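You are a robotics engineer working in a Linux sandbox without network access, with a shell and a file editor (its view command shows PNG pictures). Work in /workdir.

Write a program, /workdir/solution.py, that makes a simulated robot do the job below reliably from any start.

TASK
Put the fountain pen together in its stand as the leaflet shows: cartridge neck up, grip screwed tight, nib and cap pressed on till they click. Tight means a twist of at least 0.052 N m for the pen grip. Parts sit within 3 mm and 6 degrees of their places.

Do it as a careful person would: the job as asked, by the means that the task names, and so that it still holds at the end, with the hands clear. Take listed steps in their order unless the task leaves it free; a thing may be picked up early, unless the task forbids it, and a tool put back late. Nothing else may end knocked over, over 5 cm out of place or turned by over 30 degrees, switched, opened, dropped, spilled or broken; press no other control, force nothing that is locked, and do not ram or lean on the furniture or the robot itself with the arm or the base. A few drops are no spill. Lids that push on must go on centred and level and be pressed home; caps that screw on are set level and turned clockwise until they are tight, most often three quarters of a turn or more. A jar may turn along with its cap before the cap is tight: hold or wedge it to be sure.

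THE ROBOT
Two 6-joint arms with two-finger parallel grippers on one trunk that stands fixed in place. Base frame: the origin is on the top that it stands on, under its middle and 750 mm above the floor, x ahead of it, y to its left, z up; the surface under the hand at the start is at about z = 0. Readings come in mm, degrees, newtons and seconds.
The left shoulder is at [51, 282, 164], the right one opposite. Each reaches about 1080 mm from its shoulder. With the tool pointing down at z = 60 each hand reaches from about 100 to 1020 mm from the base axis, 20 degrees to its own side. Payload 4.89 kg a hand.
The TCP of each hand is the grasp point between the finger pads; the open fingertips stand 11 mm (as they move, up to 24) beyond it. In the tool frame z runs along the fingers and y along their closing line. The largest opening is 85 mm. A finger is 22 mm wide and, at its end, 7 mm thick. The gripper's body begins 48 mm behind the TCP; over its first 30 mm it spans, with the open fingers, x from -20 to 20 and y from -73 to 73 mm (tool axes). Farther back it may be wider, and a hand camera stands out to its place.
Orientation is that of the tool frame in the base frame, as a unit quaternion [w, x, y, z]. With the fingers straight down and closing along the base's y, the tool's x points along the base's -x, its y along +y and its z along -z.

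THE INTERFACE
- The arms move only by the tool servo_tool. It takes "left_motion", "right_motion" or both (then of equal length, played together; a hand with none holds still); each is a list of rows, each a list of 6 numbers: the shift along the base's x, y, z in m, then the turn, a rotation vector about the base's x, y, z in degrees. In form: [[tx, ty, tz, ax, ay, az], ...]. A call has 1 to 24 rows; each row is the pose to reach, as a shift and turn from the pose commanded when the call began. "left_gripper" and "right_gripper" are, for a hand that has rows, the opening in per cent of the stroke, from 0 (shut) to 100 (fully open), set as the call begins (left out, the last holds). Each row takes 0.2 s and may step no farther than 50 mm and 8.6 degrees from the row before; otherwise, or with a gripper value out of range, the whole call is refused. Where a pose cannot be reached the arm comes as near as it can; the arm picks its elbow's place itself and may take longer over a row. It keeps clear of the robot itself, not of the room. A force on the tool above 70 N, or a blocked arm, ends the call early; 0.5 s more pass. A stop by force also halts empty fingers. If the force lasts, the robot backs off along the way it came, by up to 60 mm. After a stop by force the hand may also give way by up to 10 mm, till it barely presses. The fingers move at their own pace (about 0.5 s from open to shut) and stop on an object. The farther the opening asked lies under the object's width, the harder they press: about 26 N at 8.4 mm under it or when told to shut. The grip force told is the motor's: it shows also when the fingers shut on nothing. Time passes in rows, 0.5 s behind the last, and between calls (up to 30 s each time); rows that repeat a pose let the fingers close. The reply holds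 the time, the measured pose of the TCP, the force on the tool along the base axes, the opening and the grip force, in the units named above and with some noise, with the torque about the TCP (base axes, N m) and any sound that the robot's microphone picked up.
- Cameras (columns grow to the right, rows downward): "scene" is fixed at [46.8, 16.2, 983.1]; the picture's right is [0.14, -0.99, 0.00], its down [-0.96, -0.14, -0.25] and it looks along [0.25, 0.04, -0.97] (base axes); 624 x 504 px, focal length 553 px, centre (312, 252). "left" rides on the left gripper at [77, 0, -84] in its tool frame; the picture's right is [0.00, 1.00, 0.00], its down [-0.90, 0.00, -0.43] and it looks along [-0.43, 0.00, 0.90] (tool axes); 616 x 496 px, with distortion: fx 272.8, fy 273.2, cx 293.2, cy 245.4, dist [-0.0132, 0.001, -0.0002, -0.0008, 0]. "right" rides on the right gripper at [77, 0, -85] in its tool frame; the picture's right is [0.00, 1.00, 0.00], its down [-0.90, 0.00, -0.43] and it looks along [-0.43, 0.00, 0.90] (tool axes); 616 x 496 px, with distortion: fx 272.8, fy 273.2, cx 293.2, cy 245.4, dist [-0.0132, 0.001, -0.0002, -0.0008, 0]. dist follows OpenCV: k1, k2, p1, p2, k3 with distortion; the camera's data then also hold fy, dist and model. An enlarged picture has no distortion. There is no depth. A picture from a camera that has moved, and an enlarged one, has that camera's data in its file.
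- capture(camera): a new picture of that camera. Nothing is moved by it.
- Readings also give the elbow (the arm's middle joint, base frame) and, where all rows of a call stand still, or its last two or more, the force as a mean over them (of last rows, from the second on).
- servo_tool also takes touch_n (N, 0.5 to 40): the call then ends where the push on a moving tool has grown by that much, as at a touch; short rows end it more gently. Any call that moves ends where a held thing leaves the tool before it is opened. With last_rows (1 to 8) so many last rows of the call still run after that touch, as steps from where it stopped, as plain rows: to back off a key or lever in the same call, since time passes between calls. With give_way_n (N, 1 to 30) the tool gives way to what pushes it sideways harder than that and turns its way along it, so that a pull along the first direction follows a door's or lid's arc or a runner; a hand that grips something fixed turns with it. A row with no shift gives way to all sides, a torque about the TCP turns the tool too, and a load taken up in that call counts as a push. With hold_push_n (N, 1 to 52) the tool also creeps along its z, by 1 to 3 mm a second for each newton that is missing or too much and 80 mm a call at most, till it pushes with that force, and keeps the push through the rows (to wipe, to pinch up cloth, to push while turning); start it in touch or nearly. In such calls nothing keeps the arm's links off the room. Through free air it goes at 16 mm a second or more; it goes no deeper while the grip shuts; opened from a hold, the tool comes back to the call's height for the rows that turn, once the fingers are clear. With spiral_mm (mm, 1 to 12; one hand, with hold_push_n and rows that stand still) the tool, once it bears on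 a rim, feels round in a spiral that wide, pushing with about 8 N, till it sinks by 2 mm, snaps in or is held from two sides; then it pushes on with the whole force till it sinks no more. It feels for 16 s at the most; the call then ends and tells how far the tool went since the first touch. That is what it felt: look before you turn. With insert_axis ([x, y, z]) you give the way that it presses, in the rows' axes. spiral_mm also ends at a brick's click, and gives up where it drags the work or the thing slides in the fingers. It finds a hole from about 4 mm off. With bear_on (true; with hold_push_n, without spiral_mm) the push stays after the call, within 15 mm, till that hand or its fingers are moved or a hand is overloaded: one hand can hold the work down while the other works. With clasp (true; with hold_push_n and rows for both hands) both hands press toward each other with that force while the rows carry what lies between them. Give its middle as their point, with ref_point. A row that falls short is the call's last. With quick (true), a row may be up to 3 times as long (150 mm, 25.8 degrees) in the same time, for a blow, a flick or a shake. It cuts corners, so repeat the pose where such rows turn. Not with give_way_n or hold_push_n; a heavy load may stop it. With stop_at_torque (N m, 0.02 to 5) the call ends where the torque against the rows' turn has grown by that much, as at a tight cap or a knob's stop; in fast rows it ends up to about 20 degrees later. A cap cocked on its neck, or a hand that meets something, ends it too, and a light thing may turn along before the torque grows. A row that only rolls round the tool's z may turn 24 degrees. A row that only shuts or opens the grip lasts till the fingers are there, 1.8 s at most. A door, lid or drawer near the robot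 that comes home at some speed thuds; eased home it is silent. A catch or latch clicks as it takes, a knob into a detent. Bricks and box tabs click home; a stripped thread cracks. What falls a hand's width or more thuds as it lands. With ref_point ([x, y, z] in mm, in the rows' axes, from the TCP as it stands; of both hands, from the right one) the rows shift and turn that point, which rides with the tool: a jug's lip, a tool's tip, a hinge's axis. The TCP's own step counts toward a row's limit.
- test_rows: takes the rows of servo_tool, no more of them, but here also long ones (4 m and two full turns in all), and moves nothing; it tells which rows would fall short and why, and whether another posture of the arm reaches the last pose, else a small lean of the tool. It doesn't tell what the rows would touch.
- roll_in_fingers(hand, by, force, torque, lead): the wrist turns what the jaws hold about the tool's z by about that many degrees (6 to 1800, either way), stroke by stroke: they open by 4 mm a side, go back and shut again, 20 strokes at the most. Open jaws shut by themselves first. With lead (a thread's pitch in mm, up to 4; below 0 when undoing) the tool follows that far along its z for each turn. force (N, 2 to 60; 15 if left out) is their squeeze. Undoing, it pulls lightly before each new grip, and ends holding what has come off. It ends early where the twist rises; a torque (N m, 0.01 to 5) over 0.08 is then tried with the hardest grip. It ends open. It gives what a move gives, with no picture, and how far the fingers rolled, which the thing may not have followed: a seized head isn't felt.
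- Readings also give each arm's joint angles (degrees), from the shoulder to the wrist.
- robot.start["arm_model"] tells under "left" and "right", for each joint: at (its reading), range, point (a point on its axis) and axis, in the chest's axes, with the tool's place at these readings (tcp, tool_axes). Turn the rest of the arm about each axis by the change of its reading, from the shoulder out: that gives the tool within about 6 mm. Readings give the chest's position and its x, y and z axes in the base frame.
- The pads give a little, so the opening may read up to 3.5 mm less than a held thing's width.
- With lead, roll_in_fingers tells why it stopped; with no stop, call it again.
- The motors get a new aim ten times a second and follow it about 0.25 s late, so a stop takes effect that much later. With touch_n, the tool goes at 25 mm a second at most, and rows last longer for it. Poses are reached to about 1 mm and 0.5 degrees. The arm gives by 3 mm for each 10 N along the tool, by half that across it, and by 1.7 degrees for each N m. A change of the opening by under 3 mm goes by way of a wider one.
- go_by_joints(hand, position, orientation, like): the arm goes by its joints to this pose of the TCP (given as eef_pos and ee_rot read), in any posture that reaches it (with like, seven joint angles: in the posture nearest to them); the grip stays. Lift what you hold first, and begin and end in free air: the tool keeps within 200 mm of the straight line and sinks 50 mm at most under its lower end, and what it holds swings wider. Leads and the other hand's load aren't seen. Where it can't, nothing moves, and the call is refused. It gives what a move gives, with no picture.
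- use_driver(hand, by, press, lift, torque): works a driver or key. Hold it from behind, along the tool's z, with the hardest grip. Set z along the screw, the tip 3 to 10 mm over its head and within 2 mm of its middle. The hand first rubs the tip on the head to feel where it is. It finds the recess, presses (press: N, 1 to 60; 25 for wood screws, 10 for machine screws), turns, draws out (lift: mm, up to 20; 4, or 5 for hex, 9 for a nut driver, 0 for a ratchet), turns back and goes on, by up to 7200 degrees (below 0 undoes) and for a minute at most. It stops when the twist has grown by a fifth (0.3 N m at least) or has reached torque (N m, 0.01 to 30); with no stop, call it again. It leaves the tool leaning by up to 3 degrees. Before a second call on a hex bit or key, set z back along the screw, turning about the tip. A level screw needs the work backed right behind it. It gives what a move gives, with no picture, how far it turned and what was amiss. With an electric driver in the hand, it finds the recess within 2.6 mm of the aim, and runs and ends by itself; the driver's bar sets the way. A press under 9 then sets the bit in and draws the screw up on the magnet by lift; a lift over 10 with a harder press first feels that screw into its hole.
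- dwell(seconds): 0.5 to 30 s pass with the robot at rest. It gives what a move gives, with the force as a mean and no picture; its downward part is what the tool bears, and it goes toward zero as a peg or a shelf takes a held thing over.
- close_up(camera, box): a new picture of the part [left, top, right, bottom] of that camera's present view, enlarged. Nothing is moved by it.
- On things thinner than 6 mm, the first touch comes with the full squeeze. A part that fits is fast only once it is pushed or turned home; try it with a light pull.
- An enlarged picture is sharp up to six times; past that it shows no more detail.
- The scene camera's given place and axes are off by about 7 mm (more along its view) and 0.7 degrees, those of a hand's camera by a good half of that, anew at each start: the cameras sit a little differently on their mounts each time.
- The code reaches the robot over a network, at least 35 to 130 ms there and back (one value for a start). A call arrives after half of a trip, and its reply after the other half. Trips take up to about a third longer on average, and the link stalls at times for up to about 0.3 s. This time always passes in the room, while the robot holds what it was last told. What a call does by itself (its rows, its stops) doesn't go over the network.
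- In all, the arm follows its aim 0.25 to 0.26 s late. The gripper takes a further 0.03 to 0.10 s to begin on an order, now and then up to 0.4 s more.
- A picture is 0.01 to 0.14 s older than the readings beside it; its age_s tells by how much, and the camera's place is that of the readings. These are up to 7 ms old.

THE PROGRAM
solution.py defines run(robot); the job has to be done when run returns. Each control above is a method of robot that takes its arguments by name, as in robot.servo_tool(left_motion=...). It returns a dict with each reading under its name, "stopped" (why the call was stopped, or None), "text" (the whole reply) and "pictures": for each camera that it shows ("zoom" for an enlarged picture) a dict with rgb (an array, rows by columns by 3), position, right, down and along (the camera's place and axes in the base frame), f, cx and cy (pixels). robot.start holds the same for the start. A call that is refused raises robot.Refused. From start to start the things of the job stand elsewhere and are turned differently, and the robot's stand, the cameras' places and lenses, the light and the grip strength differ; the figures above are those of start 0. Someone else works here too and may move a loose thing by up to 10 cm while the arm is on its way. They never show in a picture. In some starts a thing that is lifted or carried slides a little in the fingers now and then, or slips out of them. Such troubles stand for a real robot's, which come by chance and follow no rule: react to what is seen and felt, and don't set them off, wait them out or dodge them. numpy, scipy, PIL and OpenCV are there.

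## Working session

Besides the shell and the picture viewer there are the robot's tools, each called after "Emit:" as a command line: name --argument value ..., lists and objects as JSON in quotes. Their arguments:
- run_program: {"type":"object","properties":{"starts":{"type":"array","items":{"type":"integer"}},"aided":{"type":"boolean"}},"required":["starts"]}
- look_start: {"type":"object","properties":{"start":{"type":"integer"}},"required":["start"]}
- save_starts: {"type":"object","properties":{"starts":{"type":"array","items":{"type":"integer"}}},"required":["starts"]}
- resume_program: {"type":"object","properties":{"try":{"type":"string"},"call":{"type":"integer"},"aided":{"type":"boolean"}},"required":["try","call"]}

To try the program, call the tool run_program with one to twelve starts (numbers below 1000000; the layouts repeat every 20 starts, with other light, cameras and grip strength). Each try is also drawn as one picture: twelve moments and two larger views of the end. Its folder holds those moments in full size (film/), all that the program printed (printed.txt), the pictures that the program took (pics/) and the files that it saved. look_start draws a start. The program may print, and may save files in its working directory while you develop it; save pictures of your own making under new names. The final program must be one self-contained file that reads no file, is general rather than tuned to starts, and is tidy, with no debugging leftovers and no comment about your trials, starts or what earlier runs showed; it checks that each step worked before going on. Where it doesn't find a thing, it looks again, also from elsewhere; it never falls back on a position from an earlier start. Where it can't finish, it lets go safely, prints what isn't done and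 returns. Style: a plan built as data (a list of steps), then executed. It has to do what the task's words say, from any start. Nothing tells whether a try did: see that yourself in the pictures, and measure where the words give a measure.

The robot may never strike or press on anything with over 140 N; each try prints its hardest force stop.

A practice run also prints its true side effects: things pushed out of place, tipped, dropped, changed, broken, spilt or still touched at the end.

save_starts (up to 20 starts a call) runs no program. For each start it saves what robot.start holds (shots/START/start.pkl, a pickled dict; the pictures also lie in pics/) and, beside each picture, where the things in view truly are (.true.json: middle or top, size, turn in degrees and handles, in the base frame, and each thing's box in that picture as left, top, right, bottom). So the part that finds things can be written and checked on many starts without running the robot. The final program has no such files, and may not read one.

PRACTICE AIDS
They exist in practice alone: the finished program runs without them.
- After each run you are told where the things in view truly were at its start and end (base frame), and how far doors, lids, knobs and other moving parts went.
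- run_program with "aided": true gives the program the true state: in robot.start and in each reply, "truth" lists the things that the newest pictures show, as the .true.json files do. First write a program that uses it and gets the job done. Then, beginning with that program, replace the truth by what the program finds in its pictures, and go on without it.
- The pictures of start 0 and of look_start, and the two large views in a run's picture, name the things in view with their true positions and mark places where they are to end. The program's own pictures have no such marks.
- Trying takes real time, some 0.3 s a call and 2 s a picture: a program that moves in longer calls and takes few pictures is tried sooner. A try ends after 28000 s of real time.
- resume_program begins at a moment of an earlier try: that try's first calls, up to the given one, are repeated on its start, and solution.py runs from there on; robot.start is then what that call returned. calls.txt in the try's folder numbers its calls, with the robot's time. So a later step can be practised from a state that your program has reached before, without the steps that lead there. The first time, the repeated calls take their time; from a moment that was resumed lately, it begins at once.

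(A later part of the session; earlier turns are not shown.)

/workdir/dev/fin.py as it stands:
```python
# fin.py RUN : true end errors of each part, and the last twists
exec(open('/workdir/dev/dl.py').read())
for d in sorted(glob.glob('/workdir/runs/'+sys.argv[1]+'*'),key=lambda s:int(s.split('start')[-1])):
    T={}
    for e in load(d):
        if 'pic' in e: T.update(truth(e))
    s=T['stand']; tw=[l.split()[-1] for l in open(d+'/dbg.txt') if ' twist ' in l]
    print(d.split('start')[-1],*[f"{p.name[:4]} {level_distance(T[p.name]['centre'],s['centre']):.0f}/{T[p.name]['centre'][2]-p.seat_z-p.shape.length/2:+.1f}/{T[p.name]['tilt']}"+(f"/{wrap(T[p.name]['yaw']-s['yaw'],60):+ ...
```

Emit:
run_program --starts '[57,62,69,70,71,72,73,74,75,76,77,78]' --aided true

```text
start 57: the program ran to its end; ended at 452 s after 273 calls; force stops 0; side effects: none; picture: runs/033_start57/film.png
truly, at the start (base frame, mm): pen stand middle [160.0, 80.0, 15.0], turned 113.0 degrees; pen barrel middle [106.0, -48.0, 38.0], turned -85.0 degrees; pen cap middle [113.0, -137.0, 51.0], turned -85.0 degrees; fountain pen leaflet middle [400.0, 207.0, 133.0], turned -86.0 degrees
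truly, at the end (base frame, mm): pen stand middle [161.0, 80.0, 15.0], turned 112.0 degrees; pen barrel middle [161.0, 80.0, 38.0], turned -128.0 degrees; pen grip middle [161.0, 80.0, 83.0], turned -72.0 degrees; pen cap middle [160.0, 81.0, 106.0], turned -128.0 degrees; fountain pen leaflet middle [400.0, 207.0, 133.0], turned -86.0 degrees
The pen is put together.

start 62: the program ran to its end; ended at 498 s after 337 calls; force stops 0; side effects: none; picture: runs/033_start62/film.png
truly, at the start (base frame, mm): pen stand middle [125.0, 234.0, 15.0], turned 98.0 degrees; pen barrel middle [125.0, 110.0, 38.0], turned -90.0 degrees; pen cap middle [124.0, 20.0, 51.0], turned -90.0 degrees; fountain pen leaflet middle [382.0, 314.0, 133.0], turned -82.0 degrees
truly, at the end (base frame, mm): pen stand middle [125.0, 235.0, 15.0], turned 98.0 degrees; pen barrel middle [125.0, 235.0, 38.0], turned -83.0 degrees; pen grip middle [125.0, 235.0, 83.0], turned 110.0 degrees; pen cap middle [125.0, 234.0, 106.0], turned -23.0 degrees
Trying to set the cap over the nib: the cap has slipped out of the fingers.
The pen is put together.

start 69: the program ran to its end; ended at 449 s after 271 calls; force stops 0; side effects: none; picture: runs/033_start69/film.png
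truly, at the start (base frame, mm): pen stand middle [49.0, 192.0, 15.0], turned 87.0 degrees; pen barrel middle [191.0, -1.0, 38.0], turned -99.0 degrees; ink cartridge middle [169.0, -134.0, 41.0], turned -99.0 degrees; pen grip middle [255.0, -151.0, 19.0], turned -27.0 degrees; pen cap middle [175.0, -90.0, 51.0], turned -99.0 degrees; fountain pen leaflet middle [397.0, 263.0, 133.0], turned -88.0 degrees; pen parts rack middle [176.0, -90.0, 17.0], turned -99.0 degrees
truly, at the end (base frame, mm): pen stand middle [50.0, 192.0, 15.0], turned 86.0 degrees; pen barrel middle [49.0, 192.0, 38.0], turned -94.0 degrees; pen grip middle [49.0, 192.0, 83.0], turned 28.0 degrees; pen cap middle [49.0, 191.0, 106.0], turned -34.0 degrees
The pen is put together.

start 70: the program ran to its end; ended at 486 s after 302 calls; force stops 0; side effects: none; picture: runs/033_start70/film.png
truly, at the start (base frame, mm): pen stand middle [176.0, 194.0, 15.0], turned -153.0 degrees; pen barrel middle [237.0, -49.0, 38.0], turned -87.0 degrees; ink cartridge middle [245.0, -184.0, 41.0], turned -87.0 degrees; pen grip middle [315.0, -95.0, 19.0], turned 41.0 degrees; pen cap middle [241.0, -139.0, 51.0], turned -87.0 degrees; fountain pen leaflet middle [464.0, 227.0, 133.0], turned -84.0 degrees; pen parts rack middle [242.0, -139.0, 17.0], turned -87.0 degrees
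truly, at the end (base frame, mm): pen stand middle [176.0, 194.0, 15.0], turned -154.0 degrees; pen barrel middle [176.0, 194.0, 38.0], turned -94.0 degrees; pen grip middle [176.0, 194.0, 83.0], turned 81.0 degrees; pen cap middle [175.0, 193.0, 106.0], turned -34.0 degrees
The pen is put together.

start 71: the program ran to its end; ended at 515 s after 293 calls; force stops 0; side effects: none; picture: runs/033_start71/film.png
truly, at the start (base frame, mm): pen stand middle [108.0, 105.0, 15.0], turned 102.0 degrees; pen barrel middle [168.0, -92.0, 38.0], turned -87.0 degrees; ink cartridge middle [174.0, -227.0, 41.0], turned -87.0 degrees; pen grip middle [256.0, -298.0, 19.0], turned -48.0 degrees; pen nib middle [177.0, -272.0, 28.0], turned -87.0 degrees; pen cap middle [171.0, -182.0, 51.0], turned -87.0 degrees; fountain pen leaflet middle [459.0, 105.0, 133.0], turned -88.0 degrees; pen parts rack middle [172.0, -182.0, 17.0], turned -87.0 degrees
truly, at the end (base frame, mm): pen stand middle [108.0, 105.0, 15.0], turned 101.0 degrees; pen barrel middle [108.0, 104.0, 38.0], turned -79.0 degrees; ink cartridge middle [108.0, 104.0, 45.0], turned -81.0 degrees; pen grip middle [108.0, 104.0, 83.0], turned -81.0 degrees; pen nib middle [108.0, 104.0, 109.0], turned 166.0 degrees; pen cap middle [109.0, 105.0, 106.0], turned 160.0 degrees; fountain pen leaflet middle [459.0, 105.0, 133.0], turned -88.0 degrees
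The pen is put together.

start 72: the program ran to its end; ended at 487 s after 288 calls; force stops 0; side effects: none; picture: runs/033_start72/film.png
truly, at the start (base frame, mm): pen stand middle [172.0, 223.0, 15.0], turned 154.0 degrees; pen barrel middle [204.0, -37.0, 38.0], turned -96.0 degrees; ink cartridge middle [189.0, -171.0, 41.0], turned -96.0 degrees; pen grip middle [111.0, -229.0, 19.0], turned 43.0 degrees; pen cap middle [193.0, -126.0, 51.0], turned -96.0 degrees; fountain pen leaflet middle [405.0, 164.0, 133.0], turned -90.0 degrees; pen parts rack middle [194.0, -126.0, 17.0], turned -96.0 degrees
truly, at the end (base frame, mm): pen stand middle [172.0, 223.0, 15.0], turned 153.0 degrees; pen barrel middle [172.0, 223.0, 38.0], turned -87.0 degrees; pen grip middle [172.0, 223.0, 83.0], turned 117.0 degrees; pen cap middle [171.0, 223.0, 106.0], turned -87.0 degrees; fountain pen leaflet middle [405.0, 164.0, 133.0], turned -90.0 degrees
The pen is put together.

start 73: the program ran to its end; ended at 450 s after 283 calls; force stops 0; side effects: none; picture: runs/033_start73/film.png
truly, at the start (base frame, mm): pen stand middle [107.0, 207.0, 15.0], turned -163.0 degrees; pen barrel middle [183.0, 7.0, 38.0], turned -89.0 degrees; ink cartridge middle [186.0, -128.0, 41.0], turned -89.0 degrees; pen grip middle [73.0, -111.0, 19.0], turned -54.0 degrees; pen nib middle [187.0, -173.0, 28.0], turned -89.0 degrees; pen cap middle [184.0, -83.0, 51.0], turned -89.0 degrees; fountain pen leaflet middle [426.0, 265.0, 133.0], turned -97.0 degrees; pen parts rack middle [185.0, -83.0, 17.0], turned -89.0 degrees
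truly, at the end (base frame, mm): pen stand middle [107.0, 207.0, 15.0], turned -164.0 degrees; pen barrel middle [107.0, 207.0, 38.0], turned -103.0 degrees; pen grip middle [107.0, 207.0, 83.0], turned -39.0 degrees; pen cap middle [107.0, 207.0, 106.0], turned -43.0 degrees
The pen is put together.

start 74: the program ran to its end; ended at 454 s after 285 calls; force stops 0; side effects: none; picture: runs/033_start74/film.png
truly, at the start (base frame, mm): pen stand middle [147.0, 272.0, 15.0], turned 170.0 degrees; pen barrel middle [171.0, 53.0, 38.0], turned -86.0 degrees; pen cap middle [177.0, -37.0, 51.0], turned -86.0 degrees; fountain pen leaflet middle [416.0, 280.0, 133.0], turned -90.0 degrees; pen parts rack middle [178.0, -37.0, 17.0], turned -86.0 degrees
truly, at the end (base frame, mm): pen stand middle [147.0, 273.0, 15.0], turned 169.0 degrees; pen barrel middle [147.0, 273.0, 38.0], turned -71.0 degrees; pen grip middle [147.0, 273.0, 83.0], turned 36.0 degrees; pen cap middle [147.0, 272.0, 106.0], turned -11.0 degrees
The pen is put together.

start 75: the program ran to its end; ended at 450 s after 278 calls; force stops 0; side effects: none; picture: runs/033_start75/film.png
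truly, at the start (base frame, mm): pen stand middle [138.0, 122.0, 15.0], turned -68.0 degrees; pen barrel middle [118.0, 2.0, 38.0], turned -90.0 degrees; ink cartridge middle [119.0, -133.0, 41.0], turned -90.0 degrees; pen grip middle [156.0, -39.0, 19.0], turned 30.0 degrees; pen nib middle [119.0, -178.0, 28.0], turned -90.0 degrees; pen cap middle [118.0, -88.0, 51.0], turned -90.0 degrees; fountain pen leaflet middle [357.0, 211.0, 133.0], turned -98.0 degrees; pen parts rack middle [119.0, -88.0, 17.0], turned -90.0 degrees
truly, at the end (base frame, mm): pen stand middle [139.0, 123.0, 15.0], turned -69.0 degrees; pen barrel middle [139.0, 123.0, 38.0], turned 171.0 degrees; pen grip middle [139.0, 123.0, 83.0], turned 39.0 degrees; pen cap middle [138.0, 123.0, 106.0], turned -129.0 degrees; fountain pen leaflet middle [357.0, 211.0, 133.0], turned -98.0 degrees
The pen is put together.

start 76: the program ran to its end; ended at 508 s after 323 calls; force stops 0; side effects: none; picture: runs/033_start76/film.png
truly, at the start (base frame, mm): pen stand middle [174.0, 163.0, 15.0], turned -21.0 degrees; pen barrel middle [141.0, -40.0, 38.0], turned -85.0 degrees; pen grip middle [216.0, -163.0, 19.0], turned -170.0 degrees; pen cap middle [148.0, -130.0, 51.0], turned -85.0 degrees; fountain pen leaflet middle [388.0, 157.0, 133.0], turned -90.0 degrees; pen parts rack middle [149.0, -130.0, 17.0], turned -85.0 degrees
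truly, at the end (base frame, mm): pen stand middle [173.0, 163.0, 15.0], turned -21.0 degrees; pen barrel middle [173.0, 164.0, 38.0], turned -21.0 degrees; pen grip middle [173.0, 164.0, 83.0], turned -127.0 degrees; pen cap middle [173.0, 164.0, 106.0], turned -142.0 degrees; fountain pen leaflet middle [388.0, 157.0, 133.0], turned -90.0 degrees
The pen is put together.

start 77: the program crashed; ended at 179 s after 110 calls; force stops 0; side effects: fp barrel is still touched; picture: runs/033_start77/film.png
truly, at the start (base frame, mm): pen stand middle [160.0, 80.0, 15.0], turned 113.0 degrees; pen barrel middle [106.0, -48.0, 38.0], turned -85.0 degrees; pen grip middle [112.0, 170.0, 19.0], turned -60.0 degrees; pen cap middle [113.0, -137.0, 51.0], turned -85.0 degrees; fountain pen leaflet middle [400.0, 207.0, 133.0], turned -86.0 degrees
truly, at the end (base frame, mm): pen stand middle [161.0, 79.0, 15.0], turned 110.0 degrees; pen barrel middle [161.0, 79.0, 121.0], turned -130.0 degrees; pen grip middle [112.0, 170.0, 19.0], turned -60.0 degrees; pen cap middle [113.0, -137.0, 51.0], turned -85.0 degrees; pen parts rack middle [114.0, -137.0, 17.0], turned -85.0 degrees; fountain pen leaflet middle [400.0, 207.0, 133.0], turned -86.0 degrees
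Traceback (most recent call last):
  File "solution.py", line 1892, in run
    try: _run(r)
         ~~~~^^^
  File "solution.py", line 1856, in run
    step.action(job, *step.parts)
    ~~~~~~~~~~~^^^^^^^^^^^^^^^^^^
  File "solution.py", line 1666, in put_in
    self.feel_in(centre, mouth)
    ~~~~~~~~~~~~^^^^^^^^^^^^^^^
  File "solution.py", line 1688, in feel_in
    self.see_hold(carried=True, lean=20)
    ~~~~~~~~~~~~~^^^^^^^^^^^^^^^^^^^^^^^
  File "solution.py", line 1903, in _logged
    out=f(s,*a,**k); t=show(s,out,*a,**k)
                       ~~~~^^^^^^^^^^^^^^
TypeError: <lambda>() got an unexpected keyword argument 'lean'

start 78: the program ran to its end; ended at 436 s after 268 calls; force stops 0; side effects: none; picture: runs/033_start78/film.png
truly, at the start (base frame, mm): pen stand middle [131.0, 249.0, 15.0], turned 10.0 degrees; pen barrel middle [176.0, 63.0, 38.0], turned -90.0 degrees; ink cartridge middle [176.0, -72.0, 41.0], turned -90.0 degrees; pen grip middle [236.0, -31.0, 19.0], turned -15.0 degrees; pen nib middle [176.0, -117.0, 28.0], turned -90.0 degrees; pen cap middle [175.0, -27.0, 51.0], turned -90.0 degrees; fountain pen leaflet middle [421.0, 267.0, 133.0], turned -79.0 degrees; pen parts rack middle [176.0, -27.0, 17.0], turned -90.0 degrees
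truly, at the end (base frame, mm): pen stand middle [131.0, 250.0, 15.0], turned 9.0 degrees; pen barrel middle [132.0, 250.0, 38.0], turned -51.0 degrees; pen grip middle [132.0, 250.0, 83.0], turned 43.0 degrees; pen cap middle [132.0, 249.0, 106.0], turned 9.0 degrees
The pen is put together.
```

```bash
cd /workdir; python3 dev/rep.py 033 | cut -c1-230; python3 dev/fin.py 033
```

```text
57 {'right', 'left'} taps {} weak {'grip': 0.14, 'nibH': 0.45}
62 {'right'} taps {} weak {'grip': 0.12, 'cart': 0.54, 'cartH': 0.64, 'nibH': 0.53} #259 nib slid [ 0.3 -0.2 -0.7  0.  23.3] #266 nib slid [-0.3  0.1  1.8  0.  23.8] #286 stopped in row 5 (right hand): the held thing left the tool
69 {'right'} taps {} weak {'grip': 0.1, 'nibH': 0.62}
70 {'right'} taps {} weak {'grip': 0.09, 'nibH': 0.52, 'capH': 0.55} #255 cap slid [-0.2 -0.5 -1.4  0.  20.6] #287 cap slid [-0.3 -0.8  0.1  1.  19.8] #289 cap slid [-0.5 -0.8 -0.3  1.  19.8] #291 cap slid [-0.1 -0.6 -0.7  1.  19.
71 {'right', 'left'} taps {} weak {'grip': 0.13, 'nibH': 0.51} #276 cap slid [ -0.    0.9   0.1   0.  -19.5] #279 cap slid [ -0.3   0.   -0.5   0.  -19.6] #281 cap slid [  0.3   0.9  -0.1   0.  -19.6] #283 cap slid [  0.7   0.7  -
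72 {'right', 'left'} taps {} weak {'grip': 0.15, 'gripH': 0.64, 'nibH': 0.57} #125 grip slid [ 0.3 -0.7 -0.3  1.  -5.8]
73 {'right'} taps {} weak {'grip': 0.12, 'nibH': 0.52}
74 {'right'} taps {} weak {'grip': 0.11, 'nibH': 0.59}
75 {'right', 'left'} taps {} weak {'grip': 0.11}
76 {'right', 'left'} taps {} weak {'grip': 0.12, 'nibH': 0.58}
77 {'right'} taps {} weak {'grip': 0.09, 'barrH': 0.44} #110 barrel slid [ 0.2 -0.2  7.7  1.  -1.1]
78 {'right'} taps {} weak {'grip': 0.12, 'nib': 0.62, 'nibH': 0.6}
57 barr 0/+0.0/0/+0 cart 1/+0.0/0 grip 0/+0.5/0 nib 0/+0.0/0/-3 cap 1/+0.5/0/+0 ['0.097', '0.11', '0.123']
62 barr 0/+0.0/0/-1 cart 1/+0.0/0 grip 0/+0.5/0 nib 0/+0.0/0/-6 cap 1/+0.5/0/-1 ['0.087', '0.087', '0.133']
69 barr 1/+0.0/0/+0 cart 1/+0.0/0 grip 1/+0.5/0 nib 1/+0.0/0/-2 cap 1/+0.5/0/+0 ['0.086', '0.096', '0.093']
70 barr 0/+0.0/0/+0 cart 0/+0.0/0 grip 0/+0.5/0 nib 0/+0.0/0/+0 cap 1/+0.5/0/+0 ['0.067', '0.117', '0.12']
71 barr 1/+0.0/0/+0 cart 1/+0.0/0 grip 1/+0.5/0 nib 1/+0.0/0/+5 cap 1/+0.5/0/-1 ['0.077', '0.107', '0.11']
72 barr 0/+0.0/0/+0 cart 1/+0.0/0 grip 0/+0.5/0 nib 0/+0.0/0/+0 cap 1/+0.5/0/+0 ['0.1', '0.083', '0.137']
73 barr 0/+0.0/0/+1 cart 0/+0.0/0 grip 0/+0.5/0 nib 0/+0.0/0/+2 cap 0/+0.5/0/+1 ['0.097', '0.11', '0.107']
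74 barr 0/+0.0/0/+0 cart 1/+0.0/0 grip 0/+0.5/0 nib 1/+0.0/0/+1 cap 1/+0.5/0/+0 ['0.11', '0.12', '0.13']
75 barr 0/+0.0/0/+0 cart 1/+0.0/0 grip 0/+0.5/0 nib 0/+0.0/0/+1 cap 1/+0.5/0/+0 ['0.097', '0.09', '0.104']
76 barr 1/+0.0/0/+0 cart 0/+0.0/0 grip 1/+0.5/0 nib 1/+0.0/0/-3 cap 1/+0.5/0/-1 ['0.09', '0.086', '0.083']
77 barr 0/+83.0/1/+0 cart 264/-4.0/0 grip 103/-63.5/0 nib 308/-81.0/0/-15 cap 221/-54.5/0/-15 []
78 barr 1/+0.0/0/+0 cart 1/+0.0/0 grip 1/+0.5/0 nib 1/+0.0/0/-4 cap 1/+0.5/0/+0 ['0.107', '0.1', '0.103']
```

```bash
cd /workdir; ls; ls src dev; wc -l src/*; cat dev/build.sh; cat dev/wrap.py
```

```text
__pycache__
dev
pics
runs
shots
solution.py
src
start0
dev:
build.sh
cal_test.py
calls.py
cover.py
d.sh
dl.py
e1.py
e2.py
e3.py
e4.py
e5.py
e6.py
e7.py
e8.py
ends.py
feas.py
fin.py
hold2.py
holds.pkl
holds.py
holdtest.py
lay.py
lib0.py
m0.pkl
misc.py
mont.py
nibfit.py
nibs.py
old_job.py
own.py
pole.py
reach.py
rep.py
rest.py
show.py
showS.py
slides.py
spots.py
spots2.py
src_w4
src_w6
sub.py
surv.py
t_cal.py
t_ch.py
t_col.py
t_dim.py
t_find.py
t_fit.py
t_kin.py
t_rim.py
t_s.py
tq.py
wrap.py
x1.py
x2.py
x3.py
x4.py
x5.py
x6.py
x7.py
x8.py
yaw.py

src:
00_head.py
10_arm.py
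20_view.py
30_fit.py
40_things.py
45_survey.py
50_robot.py
60_bench.py
70_moving.py
75_looking.py
80_job.py
   77 src/00_head.py
  213 src/10_arm.py
   42 src/20_view.py
  232 src/30_fit.py
   66 src/40_things.py
  145 src/45_survey.py
  175 src/50_robot.py
  107 src/60_bench.py
   96 src/70_moving.py
  278 src/75_looking.py
  438 src/80_job.py
 1869 total
#!/bin/bash
# build.sh final | dev [extra files]
cd /workdir
if [ "$1" = final ]; then cat src/*.py > solution.py; else shift; cat src/*.py "$@" dev/wrap.py > solution.py; fi
python3 -m py_compile solution.py && wc -l solution.py

# ---- development wrapper (not part of the final program)
import pickle as _pk, time as _time, traceback as _tb, builtins as _b
_LOG=[]; _DEV={}
class _Rec:
    def __init__(s,r): s._r=r; s.start=r.start; s.Refused=r.Refused; s.last=dict(r.start); s.n=0
    def __getattr__(s,name):
        def f(**kw):
            rep=getattr(s._r,name)(**kw); s.n+=1
            s.last.update({k:v for k,v in rep.items() if k!='pictures'})
            fr=[x.name for x in _tb.extract_stack()[:-1] if (x.filename.endswith('solution.py') or x.filename=='<string>') and x.name!='_logged']
            e=dict(n=s.n,call=name,kw=kw,stack=fr,note='',rep={k:v for k,v in rep.items() if k!='pictures'},
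                   pose={h:(s.last[h+'_eef_pos'],s.last[h+'_ee_rot'],s.last[h+'_gripper_width']) for h in HANDS},t=s.last['time_s'])
            if rep.get('pictures'):
                pic=dict(list(rep['pictures'].values())[0]); pic['png']=cv2.imencode('.png',pic.pop('rgb'))[1].tobytes(); e['pic']=pic
                if 'job' in _DEV and kw.get('camera') in HANDS:
                    m=_DEV['job'].arms[kw['camera']].mount; e['mount']=(m.error.copy(),m.offset.copy())
            _LOG.append(e); return rep
        return f
_run=run
def run(robot):
    r=_Rec(robot); _DEV['robot']=r
    try: _run(r)
    finally: _pk.dump(_LOG,open('log.pkl','wb'))
def _dbg(*a):
    r=_DEV.get('robot'); open('dbg.txt','a').write(f"#{r.n} t{r.last['time_s']:.0f} "+' '.join(str(x) for x in a)+'\n')
def print(*a):
    _b.print(*a); _dbg('TROUBLE' if str(a[0]).startswith('Trying') else 'SAID',*a)
    import sys
    if isinstance(sys.exc_info()[1],ValueError): _b.print(_tb.format_exc())
def _log(cls,name,show):
    f=getattr(cls,name)
    def _logged(s,*a,**k):
        out=f(s,*a,**k); t=show(s,out,*a,**k)
        if t is not None: _dbg(name,*t)
        return out
    setattr(cls,name,_logged)
_F=lambda f:(np.round(f.origin,1).tolist(),np.round(f.axes[:,2],2).tolist(),round(float(f.support),2))
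_log(Job,'__init__',lambda s,o,*a:_DEV.update(job=s))
_log(Looker,'fit_standing',lambda s,o,v,p,*a:(p.name,*_F(o)))
_log(Looker,'fit_lying',lambda s,o,v,p,*a:(p.name,*_F(o)))
_log(Looker,'look_at_ends',lambda s,o,v,p,*a:(p.name,*_F(o)))
_log(Looker,'height_in_pen',lambda s,o,p:(p.name,o and round(float(o),1)))
_log(Looker,'see_hold',lambda s,o,carried:(s.arm.hold.part.name,carried,o,np.round(s.arm.hold.foot,1).tolist(),np.round(s.arm.hold.axes[:,2],2).tolist()))
_log(Job,'choose_grasp',lambda s,o,p,*a,**k:(p.name,o[0],o[1].width,np.round(o[1].axes[:,2],2).tolist()) if k.get('makeshift') else None)
_log(Arm,'twist',lambda s,o,n:(round(o,3),) if n==3 else None)
_vi=View.__init__
def _vinit(s,*a,**k): _vi(s,*a,**k); s.entry=_LOG[-1]
View.__init__=_vinit
_refine=refine
def refine(views,shape,placement,start,spread,covers=(),*a,**k):
    f=_refine(views,shape,placement,start,spread,covers,*a,**k)
    name=next((p.name for p in PARTS if p.shape is shape),'stand' if shape is STAND else 'rack')
    for v in views:
        v.entry.setdefault('fits',[]).append(dict(name=name,origin=f.origin,axes=f.axes,support=f.support,px=visible_contour(v,shape,f.origin,f.axes,covers)[1].astype(np.float32)))
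        v.entry['mount']=(v.mount.error.copy(),v.mount.offset.copy())
    return f
```

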